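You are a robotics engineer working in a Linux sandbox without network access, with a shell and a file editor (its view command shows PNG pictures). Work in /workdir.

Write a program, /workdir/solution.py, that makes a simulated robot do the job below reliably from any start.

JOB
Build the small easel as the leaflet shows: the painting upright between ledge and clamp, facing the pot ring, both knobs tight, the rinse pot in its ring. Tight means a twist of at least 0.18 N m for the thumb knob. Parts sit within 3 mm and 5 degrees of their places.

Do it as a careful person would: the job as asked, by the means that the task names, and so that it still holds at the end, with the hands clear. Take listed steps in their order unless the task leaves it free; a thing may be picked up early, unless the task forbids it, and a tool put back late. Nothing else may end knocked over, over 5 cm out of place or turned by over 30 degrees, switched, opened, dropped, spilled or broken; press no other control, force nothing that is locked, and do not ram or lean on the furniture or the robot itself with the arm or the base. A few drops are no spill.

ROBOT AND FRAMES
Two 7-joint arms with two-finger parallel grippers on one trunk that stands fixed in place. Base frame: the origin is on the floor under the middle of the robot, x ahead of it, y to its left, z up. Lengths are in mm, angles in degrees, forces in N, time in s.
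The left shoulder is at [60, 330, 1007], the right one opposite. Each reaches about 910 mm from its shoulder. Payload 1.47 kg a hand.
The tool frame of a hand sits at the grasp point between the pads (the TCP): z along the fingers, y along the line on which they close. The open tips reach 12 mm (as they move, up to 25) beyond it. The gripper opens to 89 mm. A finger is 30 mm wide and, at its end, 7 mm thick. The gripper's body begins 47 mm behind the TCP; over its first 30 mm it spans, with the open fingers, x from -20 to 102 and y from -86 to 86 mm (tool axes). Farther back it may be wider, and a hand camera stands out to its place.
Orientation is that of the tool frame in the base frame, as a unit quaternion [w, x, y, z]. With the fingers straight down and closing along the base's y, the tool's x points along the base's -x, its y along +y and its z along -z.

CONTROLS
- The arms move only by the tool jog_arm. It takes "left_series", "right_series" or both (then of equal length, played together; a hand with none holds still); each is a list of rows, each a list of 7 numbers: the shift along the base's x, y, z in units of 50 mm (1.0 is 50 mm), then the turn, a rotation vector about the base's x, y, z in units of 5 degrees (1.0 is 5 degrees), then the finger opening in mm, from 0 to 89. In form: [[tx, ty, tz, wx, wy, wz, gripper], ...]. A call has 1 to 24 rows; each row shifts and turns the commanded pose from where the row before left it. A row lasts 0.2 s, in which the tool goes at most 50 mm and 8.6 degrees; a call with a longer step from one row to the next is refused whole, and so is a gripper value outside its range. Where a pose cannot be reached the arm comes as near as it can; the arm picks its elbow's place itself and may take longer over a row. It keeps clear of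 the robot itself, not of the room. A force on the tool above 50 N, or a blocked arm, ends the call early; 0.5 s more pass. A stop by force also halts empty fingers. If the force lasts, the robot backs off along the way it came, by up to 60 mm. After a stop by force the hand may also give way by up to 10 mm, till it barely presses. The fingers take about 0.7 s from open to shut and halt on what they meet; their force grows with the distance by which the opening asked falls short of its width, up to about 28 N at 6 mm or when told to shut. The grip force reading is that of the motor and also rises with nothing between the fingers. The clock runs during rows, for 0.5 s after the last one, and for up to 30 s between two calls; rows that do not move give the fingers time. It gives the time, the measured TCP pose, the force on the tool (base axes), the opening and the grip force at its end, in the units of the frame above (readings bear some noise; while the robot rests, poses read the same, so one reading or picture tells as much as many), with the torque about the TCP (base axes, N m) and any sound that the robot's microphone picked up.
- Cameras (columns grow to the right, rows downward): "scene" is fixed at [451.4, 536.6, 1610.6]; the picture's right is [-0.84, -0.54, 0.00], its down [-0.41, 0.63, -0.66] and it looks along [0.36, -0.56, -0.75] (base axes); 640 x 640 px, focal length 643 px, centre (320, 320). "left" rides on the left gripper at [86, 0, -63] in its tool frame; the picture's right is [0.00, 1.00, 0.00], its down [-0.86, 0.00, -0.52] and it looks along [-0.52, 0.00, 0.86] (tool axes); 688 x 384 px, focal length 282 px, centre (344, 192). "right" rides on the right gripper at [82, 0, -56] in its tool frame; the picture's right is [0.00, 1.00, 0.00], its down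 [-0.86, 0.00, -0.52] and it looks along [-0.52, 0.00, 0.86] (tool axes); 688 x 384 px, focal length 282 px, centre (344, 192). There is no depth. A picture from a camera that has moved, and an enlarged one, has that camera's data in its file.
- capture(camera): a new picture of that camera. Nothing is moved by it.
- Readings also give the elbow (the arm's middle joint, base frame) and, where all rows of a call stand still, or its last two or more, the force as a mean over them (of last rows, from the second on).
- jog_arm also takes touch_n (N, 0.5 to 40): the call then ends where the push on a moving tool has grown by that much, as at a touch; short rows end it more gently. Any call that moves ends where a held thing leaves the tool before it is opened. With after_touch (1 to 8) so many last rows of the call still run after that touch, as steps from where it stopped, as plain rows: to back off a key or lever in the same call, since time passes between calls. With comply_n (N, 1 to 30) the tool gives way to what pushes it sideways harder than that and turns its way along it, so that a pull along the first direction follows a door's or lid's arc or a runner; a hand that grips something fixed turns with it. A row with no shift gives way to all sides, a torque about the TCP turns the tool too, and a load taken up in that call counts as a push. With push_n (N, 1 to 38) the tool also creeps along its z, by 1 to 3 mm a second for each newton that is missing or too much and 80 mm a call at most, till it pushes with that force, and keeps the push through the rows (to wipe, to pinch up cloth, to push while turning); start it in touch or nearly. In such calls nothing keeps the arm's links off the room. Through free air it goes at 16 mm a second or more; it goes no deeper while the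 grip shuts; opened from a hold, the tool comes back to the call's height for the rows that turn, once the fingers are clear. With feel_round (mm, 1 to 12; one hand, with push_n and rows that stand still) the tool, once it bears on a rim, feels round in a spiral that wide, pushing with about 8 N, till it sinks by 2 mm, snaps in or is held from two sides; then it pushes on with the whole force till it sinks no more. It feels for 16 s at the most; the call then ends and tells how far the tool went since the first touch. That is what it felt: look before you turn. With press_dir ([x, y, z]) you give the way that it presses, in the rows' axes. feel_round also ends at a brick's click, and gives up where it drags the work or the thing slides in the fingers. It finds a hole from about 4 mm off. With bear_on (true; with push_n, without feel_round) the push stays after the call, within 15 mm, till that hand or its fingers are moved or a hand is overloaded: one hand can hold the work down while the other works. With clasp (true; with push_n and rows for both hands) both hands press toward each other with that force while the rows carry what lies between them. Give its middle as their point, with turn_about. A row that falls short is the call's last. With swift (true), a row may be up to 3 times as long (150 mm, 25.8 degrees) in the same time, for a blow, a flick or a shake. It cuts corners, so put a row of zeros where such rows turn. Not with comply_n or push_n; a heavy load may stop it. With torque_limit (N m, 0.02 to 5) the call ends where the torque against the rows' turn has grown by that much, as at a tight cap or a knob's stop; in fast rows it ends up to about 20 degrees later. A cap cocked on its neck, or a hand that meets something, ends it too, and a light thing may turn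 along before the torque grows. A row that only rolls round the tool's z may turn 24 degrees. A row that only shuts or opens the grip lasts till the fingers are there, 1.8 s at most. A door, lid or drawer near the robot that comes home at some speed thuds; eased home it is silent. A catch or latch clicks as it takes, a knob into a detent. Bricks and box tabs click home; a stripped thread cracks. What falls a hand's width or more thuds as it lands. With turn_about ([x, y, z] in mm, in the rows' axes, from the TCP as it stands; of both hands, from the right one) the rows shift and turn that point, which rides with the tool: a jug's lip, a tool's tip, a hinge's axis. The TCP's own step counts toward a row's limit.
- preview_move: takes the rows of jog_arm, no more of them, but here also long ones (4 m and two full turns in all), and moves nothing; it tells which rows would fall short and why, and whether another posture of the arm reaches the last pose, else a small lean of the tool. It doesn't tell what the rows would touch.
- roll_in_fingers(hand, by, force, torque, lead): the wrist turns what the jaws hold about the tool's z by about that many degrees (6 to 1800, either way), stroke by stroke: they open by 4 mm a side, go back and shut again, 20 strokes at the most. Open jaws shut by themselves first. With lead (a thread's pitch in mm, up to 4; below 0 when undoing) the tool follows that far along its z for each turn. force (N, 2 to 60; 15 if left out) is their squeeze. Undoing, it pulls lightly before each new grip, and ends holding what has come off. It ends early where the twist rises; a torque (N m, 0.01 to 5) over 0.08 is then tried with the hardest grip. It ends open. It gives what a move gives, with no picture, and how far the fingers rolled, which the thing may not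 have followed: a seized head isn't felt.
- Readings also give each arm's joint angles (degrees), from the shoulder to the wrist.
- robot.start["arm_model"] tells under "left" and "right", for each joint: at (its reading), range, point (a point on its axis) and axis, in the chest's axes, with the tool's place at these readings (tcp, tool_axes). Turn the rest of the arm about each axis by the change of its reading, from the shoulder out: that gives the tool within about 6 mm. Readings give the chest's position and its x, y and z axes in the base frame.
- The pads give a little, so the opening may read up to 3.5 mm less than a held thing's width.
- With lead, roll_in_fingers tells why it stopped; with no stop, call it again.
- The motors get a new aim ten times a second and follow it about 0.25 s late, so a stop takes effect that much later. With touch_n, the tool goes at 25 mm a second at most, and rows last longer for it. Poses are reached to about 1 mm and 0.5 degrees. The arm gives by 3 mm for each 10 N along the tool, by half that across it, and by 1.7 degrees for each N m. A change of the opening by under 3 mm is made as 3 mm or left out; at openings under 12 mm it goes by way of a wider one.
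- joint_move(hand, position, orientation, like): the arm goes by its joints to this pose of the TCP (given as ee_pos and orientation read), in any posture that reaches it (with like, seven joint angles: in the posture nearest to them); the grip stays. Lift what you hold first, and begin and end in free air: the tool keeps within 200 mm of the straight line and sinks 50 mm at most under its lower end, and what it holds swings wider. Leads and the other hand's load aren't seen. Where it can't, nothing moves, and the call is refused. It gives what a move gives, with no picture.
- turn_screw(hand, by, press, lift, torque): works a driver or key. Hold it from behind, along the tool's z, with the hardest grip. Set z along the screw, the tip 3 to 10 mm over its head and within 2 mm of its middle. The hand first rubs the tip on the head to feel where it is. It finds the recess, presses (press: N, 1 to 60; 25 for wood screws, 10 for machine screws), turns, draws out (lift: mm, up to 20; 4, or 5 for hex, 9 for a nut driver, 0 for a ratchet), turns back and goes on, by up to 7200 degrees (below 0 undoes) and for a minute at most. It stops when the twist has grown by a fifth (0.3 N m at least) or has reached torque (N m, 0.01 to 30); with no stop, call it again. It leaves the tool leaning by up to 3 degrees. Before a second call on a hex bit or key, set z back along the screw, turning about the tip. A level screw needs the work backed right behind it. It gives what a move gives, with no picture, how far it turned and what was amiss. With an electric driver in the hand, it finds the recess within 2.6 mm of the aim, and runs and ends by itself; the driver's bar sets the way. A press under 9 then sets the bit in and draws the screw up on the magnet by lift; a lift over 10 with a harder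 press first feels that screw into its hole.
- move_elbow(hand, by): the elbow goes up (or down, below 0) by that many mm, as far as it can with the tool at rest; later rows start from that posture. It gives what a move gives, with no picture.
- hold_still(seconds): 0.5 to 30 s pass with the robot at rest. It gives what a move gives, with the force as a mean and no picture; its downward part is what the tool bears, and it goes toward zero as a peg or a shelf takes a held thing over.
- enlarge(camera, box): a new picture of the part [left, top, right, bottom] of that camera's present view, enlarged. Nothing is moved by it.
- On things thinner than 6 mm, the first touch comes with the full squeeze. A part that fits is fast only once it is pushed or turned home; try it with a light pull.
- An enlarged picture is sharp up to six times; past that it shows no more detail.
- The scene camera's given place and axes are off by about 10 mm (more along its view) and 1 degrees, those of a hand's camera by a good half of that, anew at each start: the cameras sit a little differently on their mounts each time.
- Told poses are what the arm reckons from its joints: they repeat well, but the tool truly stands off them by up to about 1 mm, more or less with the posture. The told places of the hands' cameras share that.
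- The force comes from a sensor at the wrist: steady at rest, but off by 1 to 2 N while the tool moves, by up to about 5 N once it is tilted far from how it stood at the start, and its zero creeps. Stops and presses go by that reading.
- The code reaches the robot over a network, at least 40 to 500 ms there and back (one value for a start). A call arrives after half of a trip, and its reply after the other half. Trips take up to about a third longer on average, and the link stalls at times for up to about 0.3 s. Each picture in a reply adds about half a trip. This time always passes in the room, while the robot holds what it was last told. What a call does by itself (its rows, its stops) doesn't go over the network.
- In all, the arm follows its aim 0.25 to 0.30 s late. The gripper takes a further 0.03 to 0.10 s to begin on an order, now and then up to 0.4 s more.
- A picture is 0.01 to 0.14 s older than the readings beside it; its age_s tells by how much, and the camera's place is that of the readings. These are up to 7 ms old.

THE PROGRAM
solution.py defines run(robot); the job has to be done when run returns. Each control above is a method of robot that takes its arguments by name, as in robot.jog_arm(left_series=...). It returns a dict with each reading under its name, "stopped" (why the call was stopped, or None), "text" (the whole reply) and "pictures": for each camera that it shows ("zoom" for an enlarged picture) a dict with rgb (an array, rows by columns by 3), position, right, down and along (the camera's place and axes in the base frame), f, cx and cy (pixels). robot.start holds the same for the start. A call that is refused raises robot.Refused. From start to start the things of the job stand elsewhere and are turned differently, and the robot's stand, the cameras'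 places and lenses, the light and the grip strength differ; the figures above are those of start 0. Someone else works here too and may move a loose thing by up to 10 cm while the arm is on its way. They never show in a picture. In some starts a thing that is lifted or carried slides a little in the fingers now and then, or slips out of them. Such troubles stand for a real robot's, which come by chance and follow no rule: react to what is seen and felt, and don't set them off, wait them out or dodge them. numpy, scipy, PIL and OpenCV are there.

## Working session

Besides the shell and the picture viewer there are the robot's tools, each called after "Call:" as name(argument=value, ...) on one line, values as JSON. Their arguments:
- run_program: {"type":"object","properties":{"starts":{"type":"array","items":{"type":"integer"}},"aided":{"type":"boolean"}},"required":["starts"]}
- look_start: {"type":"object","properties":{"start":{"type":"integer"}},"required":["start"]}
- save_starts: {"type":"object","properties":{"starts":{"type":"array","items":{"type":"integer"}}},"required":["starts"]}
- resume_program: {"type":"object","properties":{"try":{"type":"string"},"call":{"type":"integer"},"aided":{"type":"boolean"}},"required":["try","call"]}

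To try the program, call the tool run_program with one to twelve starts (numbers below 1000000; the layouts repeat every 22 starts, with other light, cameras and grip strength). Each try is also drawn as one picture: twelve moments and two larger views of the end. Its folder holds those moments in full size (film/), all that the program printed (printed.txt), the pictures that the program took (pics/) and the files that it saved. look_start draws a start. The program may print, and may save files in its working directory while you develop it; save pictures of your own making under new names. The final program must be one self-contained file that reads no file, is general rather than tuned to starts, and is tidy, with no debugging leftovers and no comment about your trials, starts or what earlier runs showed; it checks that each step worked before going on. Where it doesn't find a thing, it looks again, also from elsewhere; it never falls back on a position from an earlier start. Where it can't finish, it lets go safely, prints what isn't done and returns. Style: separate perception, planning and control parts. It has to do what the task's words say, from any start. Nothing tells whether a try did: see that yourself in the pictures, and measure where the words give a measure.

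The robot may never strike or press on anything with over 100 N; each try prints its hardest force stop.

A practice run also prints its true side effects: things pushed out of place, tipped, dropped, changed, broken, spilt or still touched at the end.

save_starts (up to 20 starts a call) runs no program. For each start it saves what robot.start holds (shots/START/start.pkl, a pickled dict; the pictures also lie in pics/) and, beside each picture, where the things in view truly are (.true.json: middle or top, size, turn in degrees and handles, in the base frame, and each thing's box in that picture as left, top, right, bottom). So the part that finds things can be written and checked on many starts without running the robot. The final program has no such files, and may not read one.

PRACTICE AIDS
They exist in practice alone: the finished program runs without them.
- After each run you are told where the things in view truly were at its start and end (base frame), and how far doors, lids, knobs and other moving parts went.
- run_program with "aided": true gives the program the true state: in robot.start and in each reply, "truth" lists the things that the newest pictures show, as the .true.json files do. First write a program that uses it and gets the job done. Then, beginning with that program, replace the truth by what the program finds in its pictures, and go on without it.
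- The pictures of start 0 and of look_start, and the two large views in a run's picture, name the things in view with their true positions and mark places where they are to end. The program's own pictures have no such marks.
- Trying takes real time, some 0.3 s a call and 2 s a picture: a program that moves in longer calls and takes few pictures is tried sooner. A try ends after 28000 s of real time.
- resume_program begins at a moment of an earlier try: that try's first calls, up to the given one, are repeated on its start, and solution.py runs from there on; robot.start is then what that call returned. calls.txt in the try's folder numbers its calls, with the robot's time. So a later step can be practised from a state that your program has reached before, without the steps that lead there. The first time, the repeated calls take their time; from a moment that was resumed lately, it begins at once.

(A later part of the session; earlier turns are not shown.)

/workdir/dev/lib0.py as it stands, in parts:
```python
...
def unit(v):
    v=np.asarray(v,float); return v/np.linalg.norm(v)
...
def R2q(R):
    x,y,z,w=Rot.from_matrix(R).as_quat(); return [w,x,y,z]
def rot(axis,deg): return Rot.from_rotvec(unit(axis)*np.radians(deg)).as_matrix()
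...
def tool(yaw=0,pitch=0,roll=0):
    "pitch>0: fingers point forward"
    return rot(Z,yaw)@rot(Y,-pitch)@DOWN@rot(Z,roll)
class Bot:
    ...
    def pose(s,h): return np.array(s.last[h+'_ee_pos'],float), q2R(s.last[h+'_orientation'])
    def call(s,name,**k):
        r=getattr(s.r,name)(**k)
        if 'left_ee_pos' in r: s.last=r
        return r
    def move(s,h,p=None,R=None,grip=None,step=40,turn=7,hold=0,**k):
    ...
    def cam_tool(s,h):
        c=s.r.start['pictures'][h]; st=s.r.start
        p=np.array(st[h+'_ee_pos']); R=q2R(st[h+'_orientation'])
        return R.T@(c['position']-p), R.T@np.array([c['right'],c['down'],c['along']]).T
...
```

```bash
cd /workdir; d=$(ls -d runs/* | tail -1); cat $d/printed.txt; ls $d $d/pics | head -30; cat $d/calls.txt | head
```

```text
<class 'list'> [{'name': 'easel base', 'centre': [721.0, -96.0, 769.0], 'size': [240.0, 185.0, 58.0], 'yaw': -83.0, 'tilt': 0, 'foot_top_z': [740.0, 798.0]}, {'name': 'easel mast', 'centre': [709.0, 83.0, 748.0], 'size': [16.0, 16.0, 261.0], 'yaw': -94.0, 'tilt': 90, 'foot_top_z': [740.0, 756.0]}, {'name': 'spacer
left to [ 420.  330. 1050.] err [-0.8 -0.3  0.1] 0.16 F [-0.1, -0.5, -0.4] gap 88.9 q [17.1, -24.3, -14.0, 126.1, -5.7, 77.5, -174.5]
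time: 2.2
left_ee_pos: [419.2, 329.7, 1050.1]
left_orientation: [0.001, 0.0, 1.0, -0.001]
left_wrist_force: [-0.1, -0.5, -0.4]
left_ft_torque: [0.08, -0.02, 0.01]
left_finger_gap: 88.9
left_finger_force: 0.1
left_joint angles: [17.1, -24.3, -14.0, 126.1, -5.7, 77.5, -174.5]
left_elbow: [-7.0, 364.1, 1295.0]
right_ee_pos: [429.1, -273.9, 1096.4]
right_orientation: [0.0, 0.001, 1.0, 0.0]
right_wrist_force: [0.2, 0.3, 0.3]
right_ft_torque: [-0.05, 0.03, 0.0]
right_finger_gap: 88.9
right_finger_force: 0.0
right_joint angles: [85.8, -42.6, -51.1, 113.6, -31.9, 95.4, -139.9]
right_elbow: [88.0, -506.9, 1245.1]
left joints allow a turn about the tool's z of: [0.0, -360.0]
chest position: [-0.0, -0.3, 1006.9]
chest axes: [[1.0, 0.0, 0.0], [0.0, 1.0, 0.0001], [0.0, -0.0001, 1.0]]
dict_keys(['stopped', 'text', 'time', 'left_ee_pos', 'left_orientation', 'left_wrist_force', 'left_ft_torque', 'left_finger_gap', 'left_finger_force', 'left_joint angles', 'left_elbow', 'right_ee_pos', 'right_orientation', 'right_wrist_force', 'right_ft_torque', 'right_finger_gap', 'right_finger_force', 'right_joint angles', 'right_elbow', "left joints allow a turn about the tool's z of", 'chest position', 'chest axes', 'truth', 'pictures']) dict_keys([]) 1.6556107997894287
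right to [ 720.23  -96.83 1033.03] err [-74.53 -44.07  15.47] 2.91 F [0.2, 0.1, -0.3] gap 88.9 q [174.6, -59.9, -94.7, 36.8, -62.8, 116.7, -143.8]
right to [ 659.81 -132.26  992.22] err [-0.11 -0.64  0.38] 0.39 F [0.1, -0.2, 0.1] gap 88.9 q [148.2, -64.8, -84.4, 79.4, -69.6, 90.5, -159.5]
right to [ 721.8  -202.89  976.65] err [-46.8   53.19  11.35] 45.63 F [0.6, 0.2, -0.4] gap 88.9 q [148.4, -78.7, -70.9, 77.8, -82.4, 98.3, -175.4]
right to [ 743.73 -274.54  913.05] err [-68.33 123.54  74.05] 60.53 F [0.4, 0.0, -0.4] gap 88.9 q [150.0, -83.5, -65.3, 77.9, -88.5, 102.9, -175.1]
right to [ 640.1  -237.78  973.34] err [35.   85.08 13.26] 22.57 F [0.7, -0.2, -0.1] gap 88.9 q [150.2, -85.4, -63.1, 78.5, -90.7, 104.4, -175.4]
right to [ 500. -330. 1050.] err [-0.4 -0.4  1. ] 0.51 F [0.4, -0.7, -0.1] gap 88.9 q [120.0, -83.1, -50.2, 104.5, -70.6, 125.8, -126.7]
right to [ 679.44 -334.74  903.  ] err [-0.14  0.24 -0.7 ] 0.53 F [0.2, -0.2, 0.1] gap 88.9 q [154.9, -81.0, -75.3, 44.8, -87.8, 121.1, -157.3]
right to [ 734.44 -462.74  903.  ] err [-38.94  89.74   0.2 ] 0.31 F [0.4, 0.4, 0.2] gap 88.9 q [167.0, -77.5, -80.2, 19.2, -93.2, 120.2, -172.7]
right to [ 795.18 -275.72  879.  ] err [-90.88 -88.68  22.5 ] 13.55 F [0.1, -0.4, 0.0] gap 88.9 q [164.9, -78.3, -78.9, 23.9, -93.0, 118.5, -169.9]
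right to [ 588.98 -265.72  869.45] err [-0.58  0.42  0.25] 0.45 F [0.5, 0.0, -0.2] gap 88.9 q [141.5, -89.5, -73.0, 79.0, -78.2, 121.2, -133.7]
right to [ 450. -330.  950.] err [ 0.4  0.5 -0.4] 0.53 F [0.7, 0.1, -0.1] gap 88.9 q [109.4, -96.9, -56.0, 126.1, -73.8, 121.5, -121.8]
right to [ 521.38 -334.8   936.58] err [-0.38 -0.2  -0.48] 0.17 F [0.7, -0.1, -0.3] gap 88.9 q [97.5, -97.4, -64.3, 138.7, -96.2, 97.9, -128.3]
right to [ 754.47 -385.89 1083.3 ] err [ 0.23 -0.91  0.3 ] 0.22 F [0.7, 0.2, -0.4] gap 88.9 q [141.4, -72.4, -65.2, 57.8, -95.1, 101.3, -159.0]
left to [703.08 155.24 924.02] err [-24.28  14.76  10.48] 1.45 F [0.0, 0.1, -0.2] gap 88.9 q [14.7, 62.4, -6.8, 24.6, 9.0, 106.4, -167.5]
left to [517.03 155.18 965.26] err [-0.83 -0.38 -0.16] 0.17 F [0.6, -0.9, 0.6] gap 88.9 q [28.0, -9.6, -4.4, 135.9, -20.1, 32.2, -141.4]
left to [678.05 235.28 857.92] err [ 1.05 -0.88  0.48] 0.42 F [-0.3, 0.3, -0.5] gap 88.9 q [12.8, 46.7, -7.6, 65.5, 7.0, 78.4, -175.2]
left to [569.17 235.26 878.22] err [-0.57  0.94 -1.12] 0.27 F [0.8, -1.0, 0.3] gap 88.9 q [28.4, 4.6, -20.1, 140.4, -27.7, 6.4, -144.1]
left to [578.29 209.28 850.54] err [-0.29 -1.08  0.26] 0.27 F [-0.6, 0.7, -0.3] gap 88.9 q [18.5, 34.8, -9.2, 86.6, 9.0, 78.8, -173.3]
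left to [743.28 288.26 904.72] err [ 0.42 -0.76  0.08] 0.28 F [-0.1, -0.3, -0.1] gap 88.9 q [1.8, 49.8, 3.4, 53.8, -2.5, 76.4, -175.5]
runs/004_start0:
calls.txt
film
film.png
pics
printed.txt
shots.pkl
solution.py

runs/004_start0/pics:
000_left.json
000_left.png
000_right.json
000_right.png
000_scene.json
000_scene.png
003_right.json
003_right.png
005_zoom.json
005_zoom.png
007_right.json
007_right.png
008_zoom.json
008_zoom.png
011_right.json
011_right.png
012_zoom.json
012_zoom.png
014_right.json
014_right.png
1 2.2 s jog_arm
2 4.9 s jog_arm
3 5.3 s capture
4 5.8 s enlarge
5 8.0 s jog_arm
6 8.3 s capture
7 8.9 s enlarge
8 10.6 s jog_arm
9 10.9 s capture
10 11.5 s enlarge
```

```bash
cd /workdir; cat > dev/sheet.py <<'EOF'
import sys,glob
from PIL import Image, ImageDraw
def sheet(fs,out,n=3,w=640,h=None):
    ims=[Image.open(f).convert('RGB') if isinstance(f,str) else Image.fromarray(f) for f in fs]
    h=h or w
    W=Image.new('RGB',(w*n,h*((len(fs)+n-1)//n)))
    for i,im in enumerate(ims):
        s=min(w/im.width,h/im.height); im=im.resize((int(im.width*s),int(im.height*s)),Image.LANCZOS)
        ImageDraw.Draw(im).text((3,3),fs[i].split('/')[-1] if isinstance(fs[i],str) else str(i),fill=(0,255,0))
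        W.paste(im,((i%n)*w,(i//n)*h))
    W.save(out)
if __name__=='__main__':
    sheet(sys.argv[4:],sys.argv[1],int(sys.argv[2]),*[int(x) for x in sys.argv[3].split('x')])
EOF
python3 dev/sheet.py pics/a.png 5 384 runs/004_start0/pics/*zoom.png; python3 -c "
import pickle
for s in pickle.load(open('runs/004_start0/shots.pkl','rb')): print(s['zoom']['rgb'].shape, s['zoom']['f'])"
```

```text
(384, 688, 3) 470.2
(384, 688, 3) 379.4
(384, 688, 3) 427.4
(384, 688, 3) 503.0
(384, 688, 3) 425.8
(384, 688, 3) 436.1
(384, 688, 3) 456.3
(384, 688, 3) 1114.9
(384, 688, 3) 844.9
(384, 688, 3) 813.1
(384, 688, 3) 632.4
(384, 688, 3) 419.2
(384, 688, 3) 735.7
(384, 688, 3) 901.2
(384, 688, 3) 1092.3
(384, 688, 3) 901.2
(384, 688, 3) 831.9
```

View /workdir/pics/a.png

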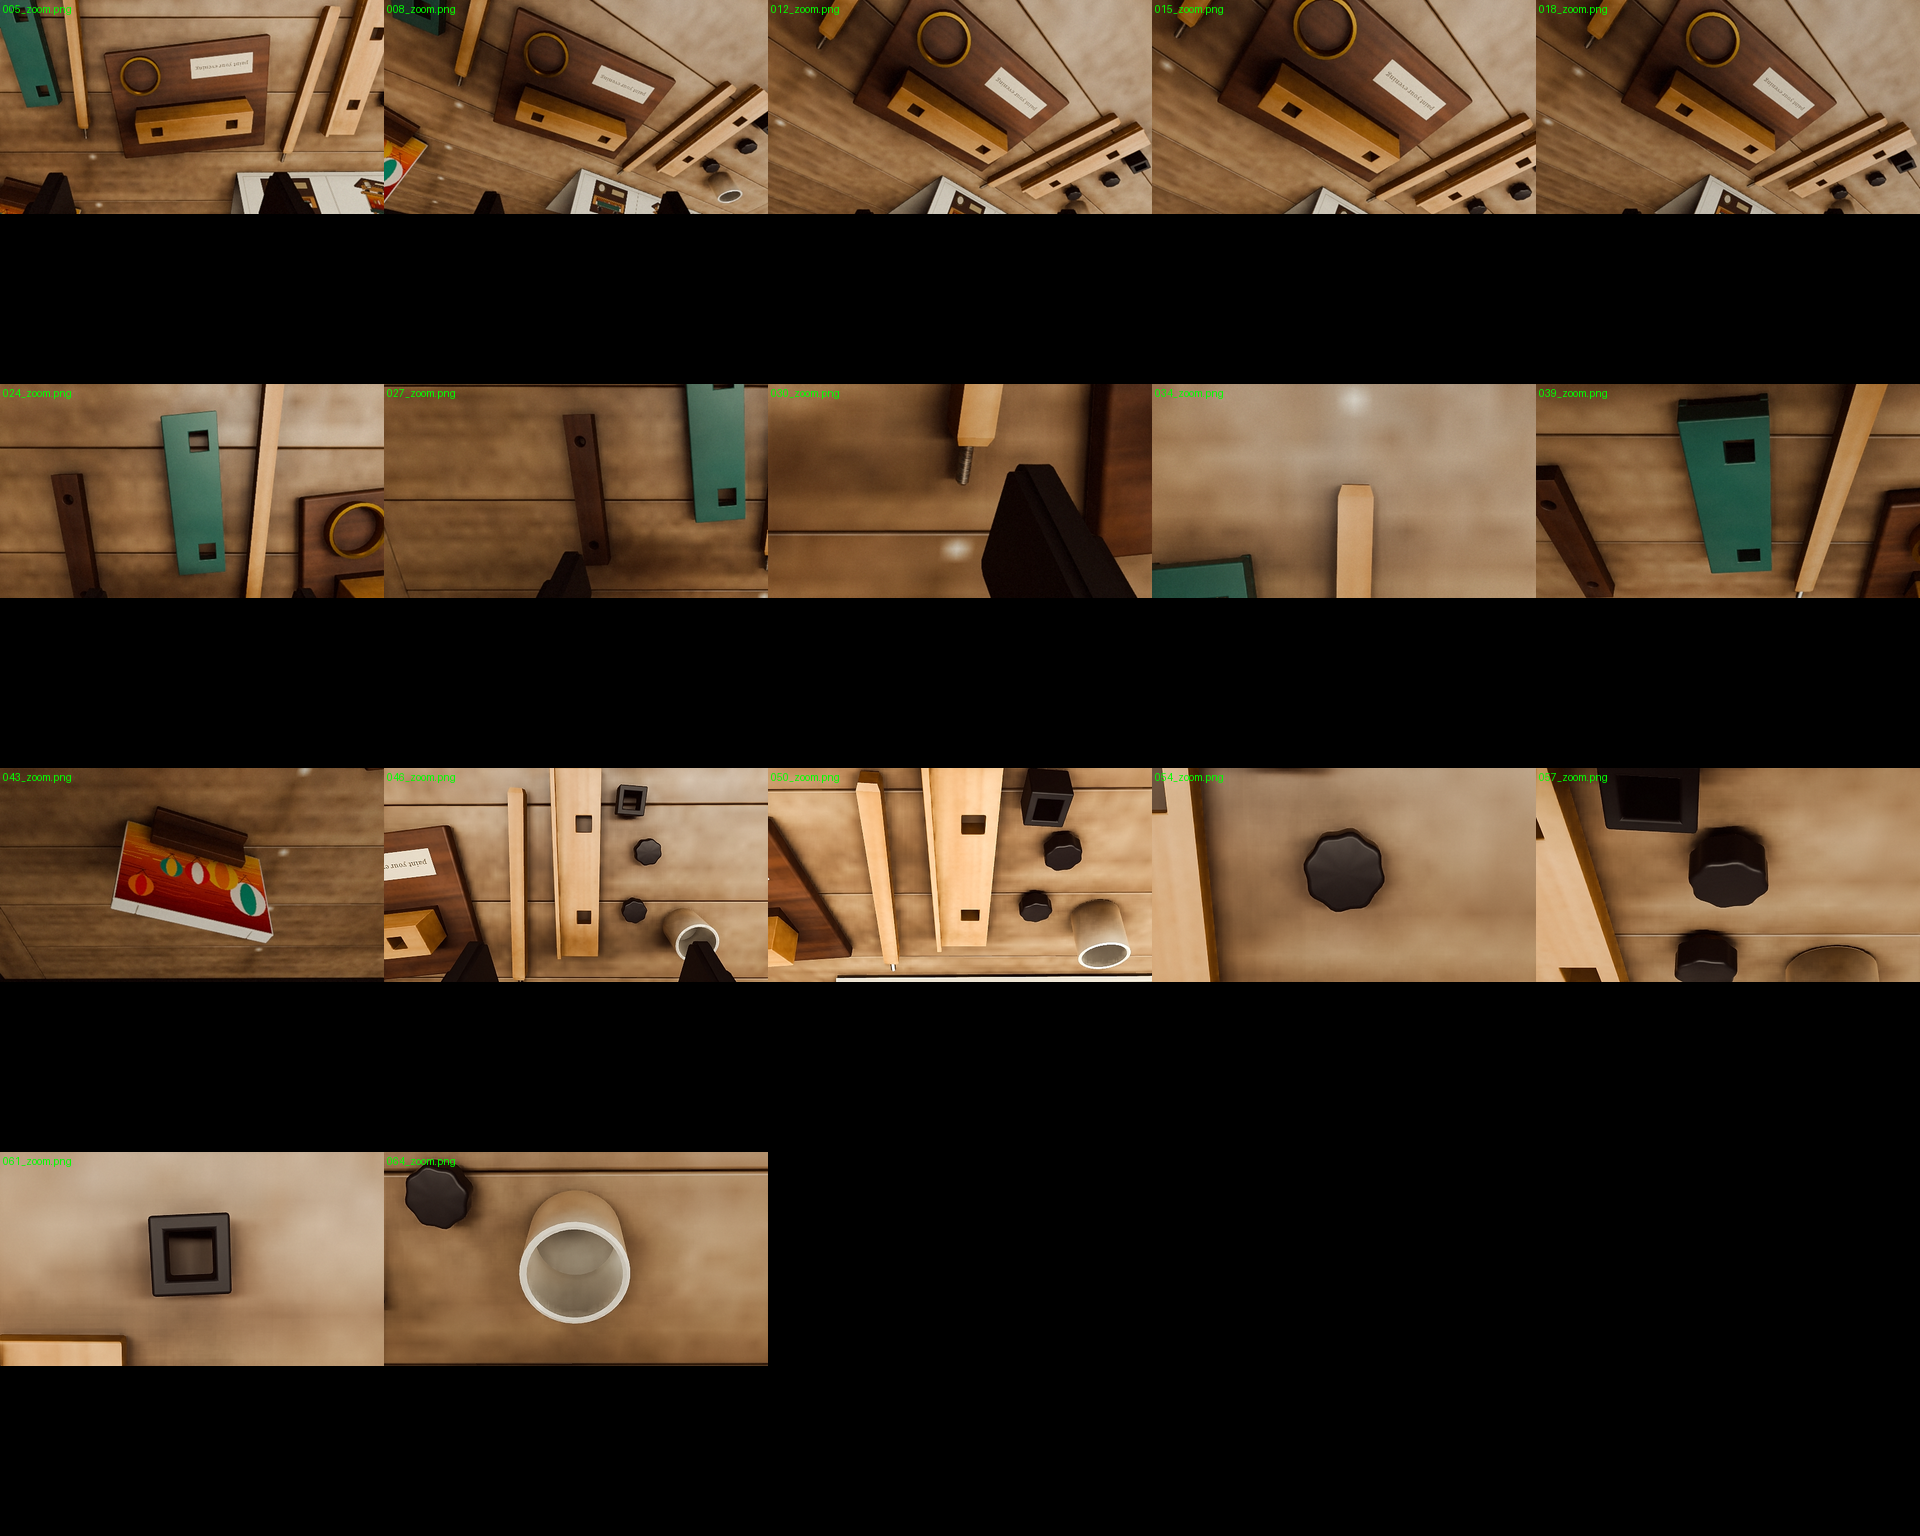

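```bash
cd /workdir/dev; cat > k0.py <<'EOF'
from lib0 import *
for st in (0,3):
  s=pickle.load(open(f'../shots/{st}/start.pkl','rb'))
  for h in ('left','right'):
    m=s['arm_model'][h]
    P=np.array(m['point']);A=np.array(m['axis']);q=m['at'];tcp=np.array(m['tcp']);T=np.array(m['tool_axes']).T
    for j in range(7):
        R=rot(A[j],-q[j])
        P[j+1:]=(P[j+1:]-P[j])@R.T+P[j]; A[j+1:]=A[j+1:]@R.T; tcp=R@(tcp-P[j])+P[j]; T=R@T
    print(h); print(np.c_[P,A]); print(tcp); print(T)
EOF
python3 k0.py
```

```text
left
[[ 60.   330.     0.     0.     0.    -1.  ]
 [ 60.   330.     0.     0.     1.     0.  ]
 [ 59.98 330.01 293.05  -0.     0.    -1.  ]
 [112.56 330.01 293.     0.     1.     0.  ]
 [ 35.12 329.96 635.43   0.     0.    -1.  ]
 [ 35.12 329.96 635.43   0.     1.     0.  ]
 [-40.95 330.01 732.36  -0.     0.    -1.  ]]
[-40.99 330.01 882.16]
[[-1.  0.  0.]
 [-0. -1. -0.]
 [ 0. -0.  1.]]
right
[[  60.   -330.      0.      0.      0.      1.  ]
 [  60.   -330.      0.     -0.      1.      0.  ]
 [  59.95 -330.01  293.03   -0.     -0.      1.  ]
 [ 112.46 -329.96  292.98    0.      1.      0.  ]
 [  34.93 -330.    635.52   -0.      0.      1.  ]
 [  34.93 -330.    635.52    0.      1.      0.  ]
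 [ -41.06 -329.98  732.54   -0.     -0.      1.  ]]
[ -41.11 -329.96  882.34]
[[-1. -0. -0.]
 [ 0. -1. -0.]
 [-0. -0.  1.]]
left
[[ 60.   330.     0.     0.     0.    -1.  ]
 [ 60.   330.     0.     0.     1.     0.  ]
 [ 59.99 330.01 292.98  -0.     0.    -1.  ]
 [112.48 329.97 293.02   0.     1.    -0.  ]
 [ 34.99 330.07 635.57  -0.    -0.    -1.  ]
 [ 34.99 330.07 635.57  -0.     1.    -0.  ]
 [-40.98 329.98 732.61  -0.    -0.    -1.  ]]
[-40.93 329.95 882.41]
[[-1.  0.  0.]
 [-0. -1.  0.]
 [ 0.  0.  1.]]
right
[[  60.   -330.      0.      0.      0.      1.  ]
 [  60.   -330.      0.     -0.      1.      0.  ]
 [  60.01 -329.95  292.99   -0.     -0.      1.  ]
 [ 112.52 -330.02  292.95    0.      1.     -0.  ]
 [  34.96 -329.98  635.38   -0.      0.      1.  ]
 [  34.96 -329.98  635.38    0.      1.     -0.  ]
 [ -41.08 -329.99  732.33   -0.      0.      1.  ]]
[ -41.04 -329.98  882.13]
[[-1. -0. -0.]
 [ 0. -1.  0.]
 [-0.  0.  1.]]
```

```bash
cd /workdir/dev; cat >> lib0.py <<'EOF'

LO=np.array([-175,-116,-175,-3,-175,-95,-175.]); HI=np.array([175,118,175,181,175,178,175.])
SIGN={'left':-1.,'right':1.}
SH={'left':np.array([60,330,1007.]),'right':np.array([60,-330,1007.])}
LINK=np.array([[0,0,0],[0,0,293],[52.5,0,0],[-77.5,0,342.5],[0,0,0],[-76,0,97],[0,0,149.8]])
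FLIP=np.diag([-1.,-1,1])
def Rz(a):
    c,s=np.cos(a),np.sin(a); o=np.zeros(np.shape(a)+(3,3)); o[...,0,0]=c;o[...,1,1]=c;o[...,0,1]=-s;o[...,1,0]=s;o[...,2,2]=1; return o
def Ry(a):
    c,s=np.cos(a),np.sin(a); o=np.zeros(np.shape(a)+(3,3)); o[...,0,0]=c;o[...,2,2]=c;o[...,0,2]=s;o[...,2,0]=-s;o[...,1,1]=1; return o
def fk(h,q):
    q=np.radians(q); R=np.eye(3); p=SH[h]; Ps=[];Rs=[]
    for j in range(7):
        R=R@(Ry(q[...,j]) if j%2 else Rz(SIGN[h]*q[...,j])); Ps.append(p+0*R[...,0]); Rs.append(R); p=p+R@LINK[j]
    return p,R@FLIP,np.stack(Ps,-2),np.stack(Rs,-3)
def ik_all(h,p,R,step=1.):
    s=SIGN[h]; q7=np.radians(np.arange(-174,174.1,step))
    R6=R@FLIP@Rz(-s*q7); v=p-R6@[-76,0,246.8]-SH[h]; d=np.linalg.norm(v,axis=1)
    a,b=np.hypot(52.5,293),np.hypot(77.5,342.5)
    c=(d*d-a*a-b*b)/(2*a*b); ok=abs(c)<1
    q7,R6,v,c=q7[ok],R6[ok],v[ok],c[ok]
    q4=np.arccos(c)+np.arctan2(52.5,293)+np.arctan2(77.5,342.5)
    v4=Ry(-q4)@[52.5,0,293]+[-77.5,0,342.5]
    vx=np.einsum('ni,ni->n',v,R6[:,:,0]); vz=np.einsum('ni,ni->n',v,R6[:,:,2]); c=v4[:,2]/np.hypot(vx,vz)
    out=[]
    for sg in(1,-1):
        q6=np.arctan2(-vx,vz)+sg*np.arccos(np.clip(c,-1,1))
        R5=R6@Ry(-q6); v5=np.einsum('nij,ni->nj',R5,v)
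        q5=np.arctan2(v5[:,1],-v5[:,0])
        R3=R5@Rz(-q5)@Ry(-q4)
        for t in(1,-1):
            q2=t*np.arccos(np.clip(R3[:,2,2],-1,1)); q1=np.arctan2(t*R3[:,1,2],t*R3[:,0,2]); q3=np.arctan2(t*R3[:,2,1],-t*R3[:,2,0])
            q=np.degrees(np.stack([s*q1,q2,s*q3,q4,s*q5,q6,q7],1)); q[:,5]=(q[:,5]+180)%360-180
            out.append(q[(abs(c)<=1)&(q>LO).all(1)&(q<HI).all(1)])
    return np.concatenate(out)
def best_ik(h,p,R,q0=None):
    Q=ik_all(h,np.array(p,float),R)
    if not len(Q): return None
    P=fk(h,Q)[2]
    m=np.minimum(Q-LO,HI-Q)
    cost=(np.maximum(0,30-m)**2).sum(1)*0.05-P[:,3,2]*0.3+np.maximum(0,900-P[:,4,2])+np.maximum(0,-Q[:,1]-10)*.3+np.abs(Q[:,2])*.1
    if q0 is not None: cost+=np.abs(Q-q0).sum(1)*0.05
    return Q[np.argmin(cost)]
def jmove(s,h,p,R):
    q=best_ik(h,p,R,np.array(s.last[h+'_joint angles']))
    if q is None: print('NO IK',h,p); return None
    t0=time.time()
    try: r=s.call('joint_move',hand=h,position=[float(x) for x in p],orientation=[float(x) for x in R2q(R)],like=[float(x) for x in q])
    except s.r.Refused as e: print('REFUSED',e,q); return None
    p1,R1=s.pose(h)
    print('J',h,'to',np.array(p),'err',p1-p,round(np.degrees(Rot.from_matrix(R1@R.T).magnitude()),2),'dq',np.array(r[h+'_joint angles'])-q,'q',q.round(),'fk',fk(h,np.array(r[h+'_joint angles']))[0]-p1,r['stopped'],r['time'],round(time.time()-t0,1))
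    return r
Bot.jmove=jmove
def jaim(s,h,target,R,dist):
    cp,cR=s.cam_tool(h); d=unit(cR@[0,-0.15,1])
    return s.jmove(h,np.array(target)-R@(cp+d*dist),R)
Bot.jaim=jaim
def zoom(s,h,target,half):
    cp,cR=s.cam_tool(h); p,R=s.pose(h); v=(R@cR).T@(np.array(target)-p-R@cp)
    u=344+281.6*v[0]/v[2]; w=192+281.6*v[1]/v[2]; hp=half*281.6/v[2]
    box=[int(max(0,u-hp*1.79)),int(max(0,w-hp)),int(min(688,u+hp*1.79)),int(min(384,w+hp))]
    return s.call('enlarge',camera=h,box=box)['pictures']['zoom']
Bot.zoom=zoom
EOF
cat > k1.py <<'EOF'
from lib0 import *
rng=np.random.default_rng(0)
for h in ('left','right'):
    for i in range(3):
        q=rng.uniform(LO,HI); q[3]=rng.uniform(40,150); q[6]=round(q[6])
        p,R,_,_=fk(h,q); t=time.time(); Q=ik_all(h,p,R); t=time.time()-t
        pp,RR,_,_=fk(h,Q); print(len(Q),abs(pp-p).max(),abs(RR-R).max(),abs(Q-q).max(1).min(),t)
print(fk('left',np.array([28.52, -2.78, 2.93, 112.85, 0.14, 69.9, -148.6]))[:2])
def cam_pose(target,R,dist):
    cR=np.array([[0,1,0],[-.856,0,-.517],[-.517,0,.856]]).T
    return np.array(target)-R@(np.array([84,0,-60])+unit(cR@[0,-.15,1])*dist)
base=[721,-96,780]
for h in('right','left'):
  for a in [(0,0,180),(0,20,180),(0,40,180),(30,30,180),(60,40,180),(97,60,180),(97,70,180),(-83,70,180),(-60,60,180),(60,70,180),(60,40,0),(0,20,90),(0,20,-90)]:
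    R=tool(*a); p=cam_pose(base,R,280); q=best_ik(h,p,R); print(h,a,p,q)
EOF
python3 k1.py
```

```text
227 4.973799150320701e-13 9.43689570931383e-16 3.552713678800501e-14 0.0009043216705322266
356 5.684341886080801e-13 8.881784197001252e-16 8.526512829121202e-14 0.0005967617034912109
450 7.958078640513122e-13 2.192690473634684e-15 4.618527782440651e-14 0.0005714893341064453
249 7.389644451905042e-13 9.992007221626409e-16 8.526512829121202e-14 0.00045800209045410156
431 5.684341886080801e-13 1.1102230246251565e-15 2.842170943040401e-14 0.0005629062652587891
651 6.821210263296962e-13 1.1501216645726231e-15 5.684341886080802e-14 0.0005552768707275391
(array([ 454.44,   88.2 , 1010.67]), array([[-1., -0.,  0.],
       [-0.,  1., -0.],
       [-0., -0., -1.]]))
right (0, 0, 180) [744.6 -96.  978.5] None
right (0, 20, 180) [675.29 -96.   974.6 ] [ 22.1   23.37   0.94  91.11 -10.91  47.5   29.  ]
right (0, 40, 180) [611.49 -96.   947.23] [ 22.17   9.24   1.36 121.98 -54.19  18.65  71.  ]
right (30, 30, 180) [ 652.75 -135.4   963.71] [ 18.77  12.66  -1.54 113.3   15.55  25.46 -25.  ]
right (60, 40, 180) [ 666.24 -190.84  947.23] [  5.82  17.58  -0.91 107.48  52.07  42.26 -91.  ]
right (97, 60, 180) [ 740.51 -254.91  899.69] [ -14.06   74.75    9.96   26.7    47.27   98.38 -108.  ]
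right (97, 70, 180) [ 742.75 -273.13  870.07] None
right (-83, 70, 180) [699.25  81.13 870.07] None
right (-60, 60, 180) [640.95  42.65 899.69] None
right (60, 70, 180) [ 631.77 -250.55  870.07] [   6.3    26.97  -18.99  119.61   98.38   69.71 -142.  ]
right (60, 40, 0) [ 648.16 -222.16  916.89] [  4.67  16.9   -2.97 112.7   56.58  41.92  81.  ]
right (0, 20, 90) [653.11 -72.4  966.53] [ 25.06  21.68   0.83  94.78 -12.35  46.05 -57.  ]
right (0, 20, -90) [ 653.11 -119.6   966.53] [ 21.04  17.97   0.44 100.31 -10.66  43.5  118.  ]
left (0, 0, 180) [744.6 -96.  978.5] None
left (0, 20, 180) [675.29 -96.   974.6 ] [ 37.77  49.82   0.88  47.83 -14.03  67.01  42.  ]
left (0, 40, 180) [611.49 -96.   947.23] [ 44.34  28.41  -1.84  93.51 -46.25  35.98  76.  ]
left (30, 30, 180) [ 652.75 -135.4   963.71] None
left (60, 40, 180) [ 666.24 -190.84  947.23] None
left (97, 60, 180) [ 740.51 -254.91  899.69] None
left (97, 70, 180) [ 742.75 -273.13  870.07] None
left (-83, 70, 180) [699.25  81.13 870.07] [   0.19   46.72    5.92   85.49   78.5    65.73 -128.  ]
left (-60, 60, 180) [640.95  42.65 899.69] [  18.99   23.56    0.42  112.14  102.05   35.1  -128.  ]
left (60, 70, 180) [ 631.77 -250.55  870.07] None
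left (60, 40, 0) [ 648.16 -222.16  916.89] None
left (0, 20, 90) [653.11 -72.4  966.53] [ 38.07  38.98  -0.92  67.42 -13.47  58.22 133.  ]
left (0, 20, -90) [ 653.11 -119.6   966.53] [ 40.85  48.75  -0.06  50.85 -14.15  65.68 -45.  ]
```

```bash
cd /workdir/dev; cat > e2.py <<'EOF'
def run(robot):
    b=Bot(robot); out=[]
    b.jmove('left',[450,330,1050],tool(0,10,180))
    b.jmove('right',[450,-330,1050],tool(0,10,180))
    def shot(h,tg,R,dist,half,tag):
        r=b.jaim(h,tg,R,dist)
        if r is None: return
        z=b.zoom(h,tg,half)
        out.append(dict(h=h,pose=b.pose(h),zoom=z,tag=tag))
    base=[721,-96,775]
    shot('right',base,tool(0,20,180),280,115,'base')
    shot('right',base,tool(0,50,180),280,115,'base')
    shot('right',base,tool(0,20,90),280,135,'base')
    shot('right',base,tool(0,20,-90),280,135,'base')
    shot('right',base,tool(97,60,180),280,110,'base')
    shot('right',[745,-150,780],tool(60,80,180),260,60,'base')
    shot('right',[745,-150,790],tool(10,25,180),200,40,'base')
    shot('right',[790,-270,748],tool(0,30,180),200,30,'mast')
    shot('right',[660,-267,748],tool(0,20,90),250,90,'mast')
    shot('right',[540,-265,748],tool(0,10,180),200,30,'mast')
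    shot('right',[645,-334,750],tool(0,20,90),220,65,'clamp')
    shot('right',[580,-338,750],tool(0,100,180),270,35,'clamp')
    b.jmove('right',[450,-330,1000],tool(0,50,180))
    shot('right',[700,-462,750],tool(0,25,90),220,65,'rail')
    shot('right',[929,-385,813],tool(0,50,180),330,100,'painting')
    b.jmove('right',[450,-330,1050],tool(0,10,180))
    shot('left',[745,-90,780],tool(-83,75,180),280,70,'base')
    shot('left',base,tool(-30,35,180),280,115,'base')
    shot('left',[670,155,750],tool(0,20,-90),250,80,'ledge')
    shot('left',[670,155,750],tool(-70,50,180),250,80,'ledge')
    shot('left',[560,155,750],tool(0,80,180),330,45,'ledge')
    b.jmove('left',[500,80,950],tool(0,0,180))
    shot('right',[500,80,1050],tool(90,121,180),500,200,'grip')
    b.jmove('left',[500,80,950],tool(0,0,90))
    shot('right',[500,80,1050],tool(90,121,180),500,200,'grip')
    b.move('left',grip=28,hold=4)
    shot('right',[500,80,1000],tool(90,121,180),500,100,'grip')
    b.jmove('left',[500,80,950],tool(0,0,180))
    shot('right',[500,80,1000],tool(90,121,180),500,100,'grip')
    out.append(dict(h='left',pose=b.pose('left'),zoom=b.call('capture',camera='left')['pictures']['left'],tag='self'))
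    pickle.dump(out,open('shots.pkl','wb'))
EOF
cat lib0.py e2.py > ../solution.py
```

```text
(no output)
```

Call:
run_program(starts=[0], aided=true)

```text
start 0: the program ran to its end; ended at 95 s after 49 calls; force stops 0; side effects: none; picture: runs/005_start0/film.png
truly, at the start (base frame, mm): easel base middle [721.0, -96.0, 769.0], turned -83.0 degrees; easel mast middle [709.0, 83.0, 748.0], turned -94.0 degrees; spacer block middle [592.0, 213.0, 753.0], turned -94.0 degrees; easel mast middle [659.0, -267.0, 748.0], turned -91.0 degrees; spacer block middle [527.0, 209.0, 753.0], turned -88.0 degrees; canvas ledge middle [670.0, 155.0, 750.0], turned 0.0 degrees; balloon painting middle [929.0, -385.0, 813.0], turned -110.0 degrees; canvas clamp middle [645.0, -334.0, 750.0], turned 5.0 degrees; head rail middle [700.0, -462.0, 747.0], turned 2.0 degrees; rinse pot middle [741.0, 288.0, 765.0], turned -65.0 degrees; thumb knob middle [716.0, 224.0, 749.0], turned -81.0 degrees; thumb knob middle [645.0, 235.0, 749.0], turned -103.0 degrees
truly, at the end (base frame, mm): easel base middle [721.0, -96.0, 769.0], turned -83.0 degrees; easel mast middle [709.0, 83.0, 748.0], turned -94.0 degrees; spacer block middle [592.0, 213.0, 753.0], turned -94.0 degrees; easel mast middle [622.0, -270.0, 748.0], turned -83.0 degrees; spacer block middle [527.0, 209.0, 753.0], turned -88.0 degrees; canvas ledge middle [670.0, 155.0, 750.0], turned 0.0 degrees; balloon painting middle [929.0, -385.0, 813.0], turned -110.0 degrees; canvas clamp middle [645.0, -334.0, 750.0], turned 5.0 degrees; head rail middle [700.0, -462.0, 747.0], turned 2.0 degrees; rinse pot middle [741.0, 288.0, 765.0], turned -65.0 degrees; thumb knob middle [716.0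, 224.0, 749.0], turned -81.0 degrees; thumb knob middle [645.0, 235.0, 749.0], turned -103.0 degrees
22 -0.01 -0.08] None 55.5 2.9
J right to [ 637.01 -459.5   883.34] err [ 0.09 -0.4   0.26] 0.17 dq [-1.43 -0.07  1.4   0.09 -0.51 -0.24  0.1 ] q [  -9.   16.   -4.  121.   19.   20. -119.] fk [ 0.1  -0.06  0.26] None 58.8 3.7
J right to [ 766.95 -384.17 1007.33] err [ 0.15  0.17 -0.03] 0.31 dq [ 1.7   0.08 -1.78 -0.41  1.82  0.76 -1.2 ] q [ -2.  21.   0. 106.  28.   3. -29.] fk [ 0.03  0.19 -0.11] None 62.2 3.0
J right to [ 450 -330 1050] err [-0.6  0.  -0.1] 0.33 dq [-1.1  -0.24  0.9   0.26  0.6  -0.22 -0.3 ] q [  0. -25.  -0. 131.  -0.  65.   0.] fk [0.22 0.32 0.02] None 65.1 2.5
J left to [722.46  91.7  850.56] err [0.34 0.1  0.54] 0.37 dq [ 0.05  0.2  -0.14 -0.34 -0.09  0.31 -0.1 ] q [  -5.   56.   11.   77.   77.   68. -129.] fk [-0.13  0.08 -0.6 ] None 68.7 4.6
J left to [638.7  -48.74 946.74] err [-0.1   0.24 -0.24] 0.25 dq [ 0.61 -0.02 -0.61  0.04 -0.14 -0.04  0.4 ] q [ 34.  24.  -1. 103.  -5.  18.   8.] fk [-0.21 -0.6   0.32] None 73.0 4.2
J left to [612.51 145.76 907.24] err [-0.21  0.24  0.46] 0.24 dq [-3.41 -0.12  3.57  0.04 -1.43  0.21  0.8 ] q [ 22.  14.  -3. 117. -12.  31. -61.] fk [-0.45 -0.32 -0.14] None 76.0 2.2
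J left to [627.94 269.85 864.69] err [ 0.46  0.05 -0.09] 0.24 dq [-0.72  0.05  0.79  0.01  0.01 -0.2  -0.1 ] q [  -9.   24.   -0.  112.   66.   55. -125.] fk [ 0.02 -0.13  0.25] None 79.2 2.2
REFUSED it found no way there; nothing moved [   1.58   24.21   68.75  172.02 -111.35  101.4   173.  ]
J left to [500  80 950] err [-0.7 -0.1  0.1] 0.41 dq [ 1.75 -0.17 -1.73  0.28  0.14 -0.22 -0.3 ] q [ 26.   8.   4. 110.  -1.  62.  30.] fk [-0.04 -0.13 -0.39] None 84.2 4.4
REFUSED it found no way there; nothing moved [ -30.68   51.51   -0.13  104.74   75.28  130.48 -153.  ]
J left to [500  80 950] err [ 0.  -0.2  0.4] 0.2 dq [ 5.95 -0.07 -6.13 -0.02  0.84 -0.02 -0.6 ] q [ 26.   8.   4. 110.  -1.  62. 120.] fk [-0.13 -0.62  0.37] None 87.5 2.8
REFUSED it found no way there; nothing moved [ -30.68   51.51   -0.13  104.74   75.28  130.48 -153.  ]
left to [500.   79.8 950.4] err [ 0.   0.  -0.1] 0.0 F [0.2, -0.1, -0.3] gap 27.7 q [32.1, 7.8, -2.6, 110.4, 0.3, 61.8, 119.3]
REFUSED it found no way there; nothing moved [ -32.1    59.71    1.69   99.33   72.33  128.5  -156.  ]
J left to [500  80 950] err [ 0.1 -0.4  0.3] 0.16 dq [-1.72 -0.09  1.88 -0.02 -0.33 -0.02  0.4 ] q [ 35.   8.  -5. 110.   1.  62.  29.] fk [-0.07 -0.17  0.52] None 93.6 2.3
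REFUSED it found no way there; nothing moved [ -32.1    59.71    1.69   99.33   72.33  128.5  -156.  ]
```

```bash
cd /workdir; d=$(ls -d runs/* | tail -1); cut -c1-250 $d/printed.txt; python3 dev/sheet.py pics/a.png 3 640x358 $d/pics/*zoom.png
```

```text
J left to [ 450  330 1050] err [-0.1  0.   0.5] 0.31 dq [ 0.1  -0.14 -0.    0.16 -0.1  -0.22  0.2 ] q [ -0. -25.   0. 131.   0.  65.   0.] fk [ 0.21 -0.35 -0.42] None 3.9 4.2
J right to [ 450 -330 1050] err [ 0.  -0.6 -0.1] 0.26 dq [ 0.11 -0.01 -0.27  0.06  0.07 -0.03  0.  ] q [  3. -25.  -2. 131.  -1.  65.   1.] fk [-0.14 -0.18 -0.28] None 7.7 3.0
J right to [675.59 -95.21 974.37] err [ 0.51  1.11 -0.37] 0.59 dq [-0.42  0.51  0.67 -0.96 -0.28  0.98  0.2 ] q [ 22.  23.   1.  91. -11.  48.  29.] fk [0.02 0.09 0.4 ] None 9.8 3.0
J right to [581.99 -95.21 924.95] err [-0.09  0.01  0.15] 0.42 dq [ 0.03  0.04  0.19  0.02 -0.03  0.54  0.1 ] q [ 15.   7.  10. 127. -96.  20. 112.] fk [ 0.11 -0.24 -0.45] None 13.1 2.5
J right to [650.87 -70.48 965.37] err [-0.37 -0.12  0.03] 0.28 dq [-0.47 -0.08  0.57  0.28 -0.31 -0.2   0.5 ] q [ 18.  22.   9.  95. -17.  46. -54.] fk [-0.3   0.37 -0.62] None 17.9 3.8
J right to [ 652.35 -121.52  965.91] err [-0.05  0.12  0.19] 0.09 dq [ 1.27 -0.04 -1.35  0.05  0.55 -0.09 -0.2 ] q [ 20.  18.   1. 101. -11.  43. 118.] fk [-0.24  0.57 -0.05] None 22.9 4.6
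J right to [ 740.08 -257.82  898.53] err [-0.18 -0.08  0.27] 0.2 dq [-1.19  0.61  5.49 -0.23 -5.22 -0.65  1.  ] q [ -16.   75.   18.   27.   39.   97. -107.] fk [ 0.07 -0.9  -0.43] None 29.0 5.3
J right to [ 655.08 -304.21  829.59] err [ 0.22 -0.19  0.41] 0.07 dq [-1.16 -0.06  1.31 -0.07 -0.45 -0.66  0.  ] q [ -14.   41.   -6.  109.   97.   79. -149.] fk [ 0.34 -0.41  0.06] None 32.4 3.0
J right to [ 686.57 -159.58  904.72] err [0.13 0.28 0.38] 0.39 dq [ 1.42  0.12 -1.56 -0.38  1.35  0.45 -0.7 ] q [ 15.  23.   0. 106.  -6.  26.  10.] fk [ 0.55 -0.63  0.15] None 37.1 4.4
J right to [ 721.02 -269.28  857.13] err [0.38 2.18 0.17] 0.21 dq [ 0.88  0.06 -0.71 -0.01  1.2  -0.12 -0.7 ] q [ 10.  29.  -5. 109.  -4.  12.  10.] fk [-0.18 -0.45 -0.07] None 39.8 2.2
J right to [ 599.37 -252.99  912.35] err [-0.17 -0.21 -0.15] 0.32 dq [-1.48 -0.09  1.52  0.02 -0.93 -0.07  1.  ] q [ 13.   6.  -5. 126.  -5.  28. -77.] fk [0.51 0.11 0.95] None 44.0 3.4
J right to [ 512.5  -264.28  874.14] err [-0.5   0.28 -0.54] 0.21 dq [-3.89 -0.1   3.89  0.25  0.04 -0.39 -0.1 ] q [ 18.  -1.  -9. 137.  -3.  33.  11.] fk [ 0.43 -0.2   0.36] None 47.4 2.8
J right to [ 593.87 -331.5   888.32] err [ 0.13 -0.1   0.28] 0.34 dq [ 1.37  0.04 -1.42 -0.28  0.68  0.52 -0.7 ] q [  3.   7.  -3. 130.   1.  23. -91.] fk [-0.08 -0.24  0.21] None 51.0 3.5
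REFUSED it found no way there; nothing moved [  21.48   74.61    0.58  156.73 -140.19  145.64 -150.  ]
J right to [ 450 -330 1000] err [-0.3 -0.2  0. ] 0.24 dq [ 2.54 -0.54 -1.17  1.15 -4.8  -0.63  5.2 ] q [  17.  -30.   -2.  148.  135.  -18. -127.] fk [-0.22 -0.01 -0.08] None 55.5 2.9
J right to [ 637.01 -459.5   883.34] err [ 0.09 -0.4   0.26] 0.17 dq [-1.43 -0.07  1.4   0.09 -0.51 -0.24  0.1 ] q [  -9.   16.   -4.  121.   19.   20. -119.] fk [ 0.1  -0.06  0.26] None 58.8 3.7
J right to [ 766.95 -384.17 1007.33] err [ 0.15  0.17 -0.03] 0.31 dq [ 1.7   0.08 -1.78 -0.41  1.82  0.76 -1.2 ] q [ -2.  21.   0. 106.  28.   3. -29.] fk [ 0.03  0.19 -0.11] None 62.2 3.0
J right to [ 450 -330 1050] err [-0.6  0.  -0.1] 0.33 dq [-1.1  -0.24  0.9   0.26  0.6  -0.22 -0.3 ] q [  0. -25.  -0. 131.  -0.  65.   0.] fk [0.22 0.32 0.02] None 65.1 2.5
J left to [722.46  91.7  850.56] err [0.34 0.1  0.54] 0.37 dq [ 0.05  0.2  -0.14 -0.34 -0.09  0.31 -0.1 ] q [  -5.   56.   11.   77.   77.   68. -129.] fk [-0.13  0.08 -0.6 ] None 68.7 4.6
J left to [638.7  -48.74 946.74] err [-0.1   0.24 -0.24] 0.25 dq [ 0.61 -0.02 -0.61  0.04 -0.14 -0.04  0.4 ] q [ 34.  24.  -1. 103.  -5.  18.   8.] fk [-0.21 -0.6   0.32] None 73.0 4.2
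J left to [612.51 145.76 907.24] err [-0.21  0.24  0.46] 0.24 dq [-3.41 -0.12  3.57  0.04 -1.43  0.21  0.8 ] q [ 22.  14.  -3. 117. -12.  31. -61.] fk [-0.45 -0.32 -0.14] None 76.0 2.2
J left to [627.94 269.85 864.69] err [ 0.46  0.05 -0.09] 0.24 dq [-0.72  0.05  0.79  0.01  0.01 -0.2  -0.1 ] q [  -9.   24.   -0.  112.   66.   55. -125.] fk [ 0.02 -0.13  0.25] None 79.2 2.2
REFUSED it found no way there; nothing moved [   1.58   24.21   68.75  172.02 -111.35  101.4   173.  ]
J left to [500  80 950] err [-0.7 -0.1  0.1] 0.41 dq [ 1.75 -0.17 -1.73  0.28  0.14 -0.22 -0.3 ] q [ 26.   8.   4. 110.  -1.  62.  30.] fk [-0.04 -0.13 -0.39] None 84.2 4.4
REFUSED it found no way there; nothing moved [ -30.68   51.51   -0.13  104.74   75.28  130.48 -153.  ]
J left to [500  80 950] err [ 0.  -0.2  0.4] 0.2 dq [ 5.95 -0.07 -6.13 -0.02  0.84 -0.02 -0.6 ] q [ 26.   8.   4. 110.  -1.  62. 120.] fk [-0.13 -0.62  0.37] None 87.5 2.8
REFUSED it found no way there; nothing moved [ -30.68   51.51   -0.13  104.74   75.28  130.48 -153.  ]
left to [500.   79.8 950.4] err [ 0.   0.  -0.1] 0.0 F [0.2, -0.1, -0.3] gap 27.7 q [32.1, 7.8, -2.6, 110.4, 0.3, 61.8, 119.3]
REFUSED it found no way there; nothing moved [ -32.1    59.71    1.69   99.33   72.33  128.5  -156.  ]
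J left to [500  80 950] err [ 0.1 -0.4  0.3] 0.16 dq [-1.72 -0.09  1.88 -0.02 -0.33 -0.02  0.4 ] q [ 35.   8.  -5. 110.   1.  62.  29.] fk [-0.07 -0.17  0.52] None 93.6 2.3
REFUSED it found no way there; nothing moved [ -32.1    59.71    1.69   99.33   72.33  128.5  -156.  ]
```

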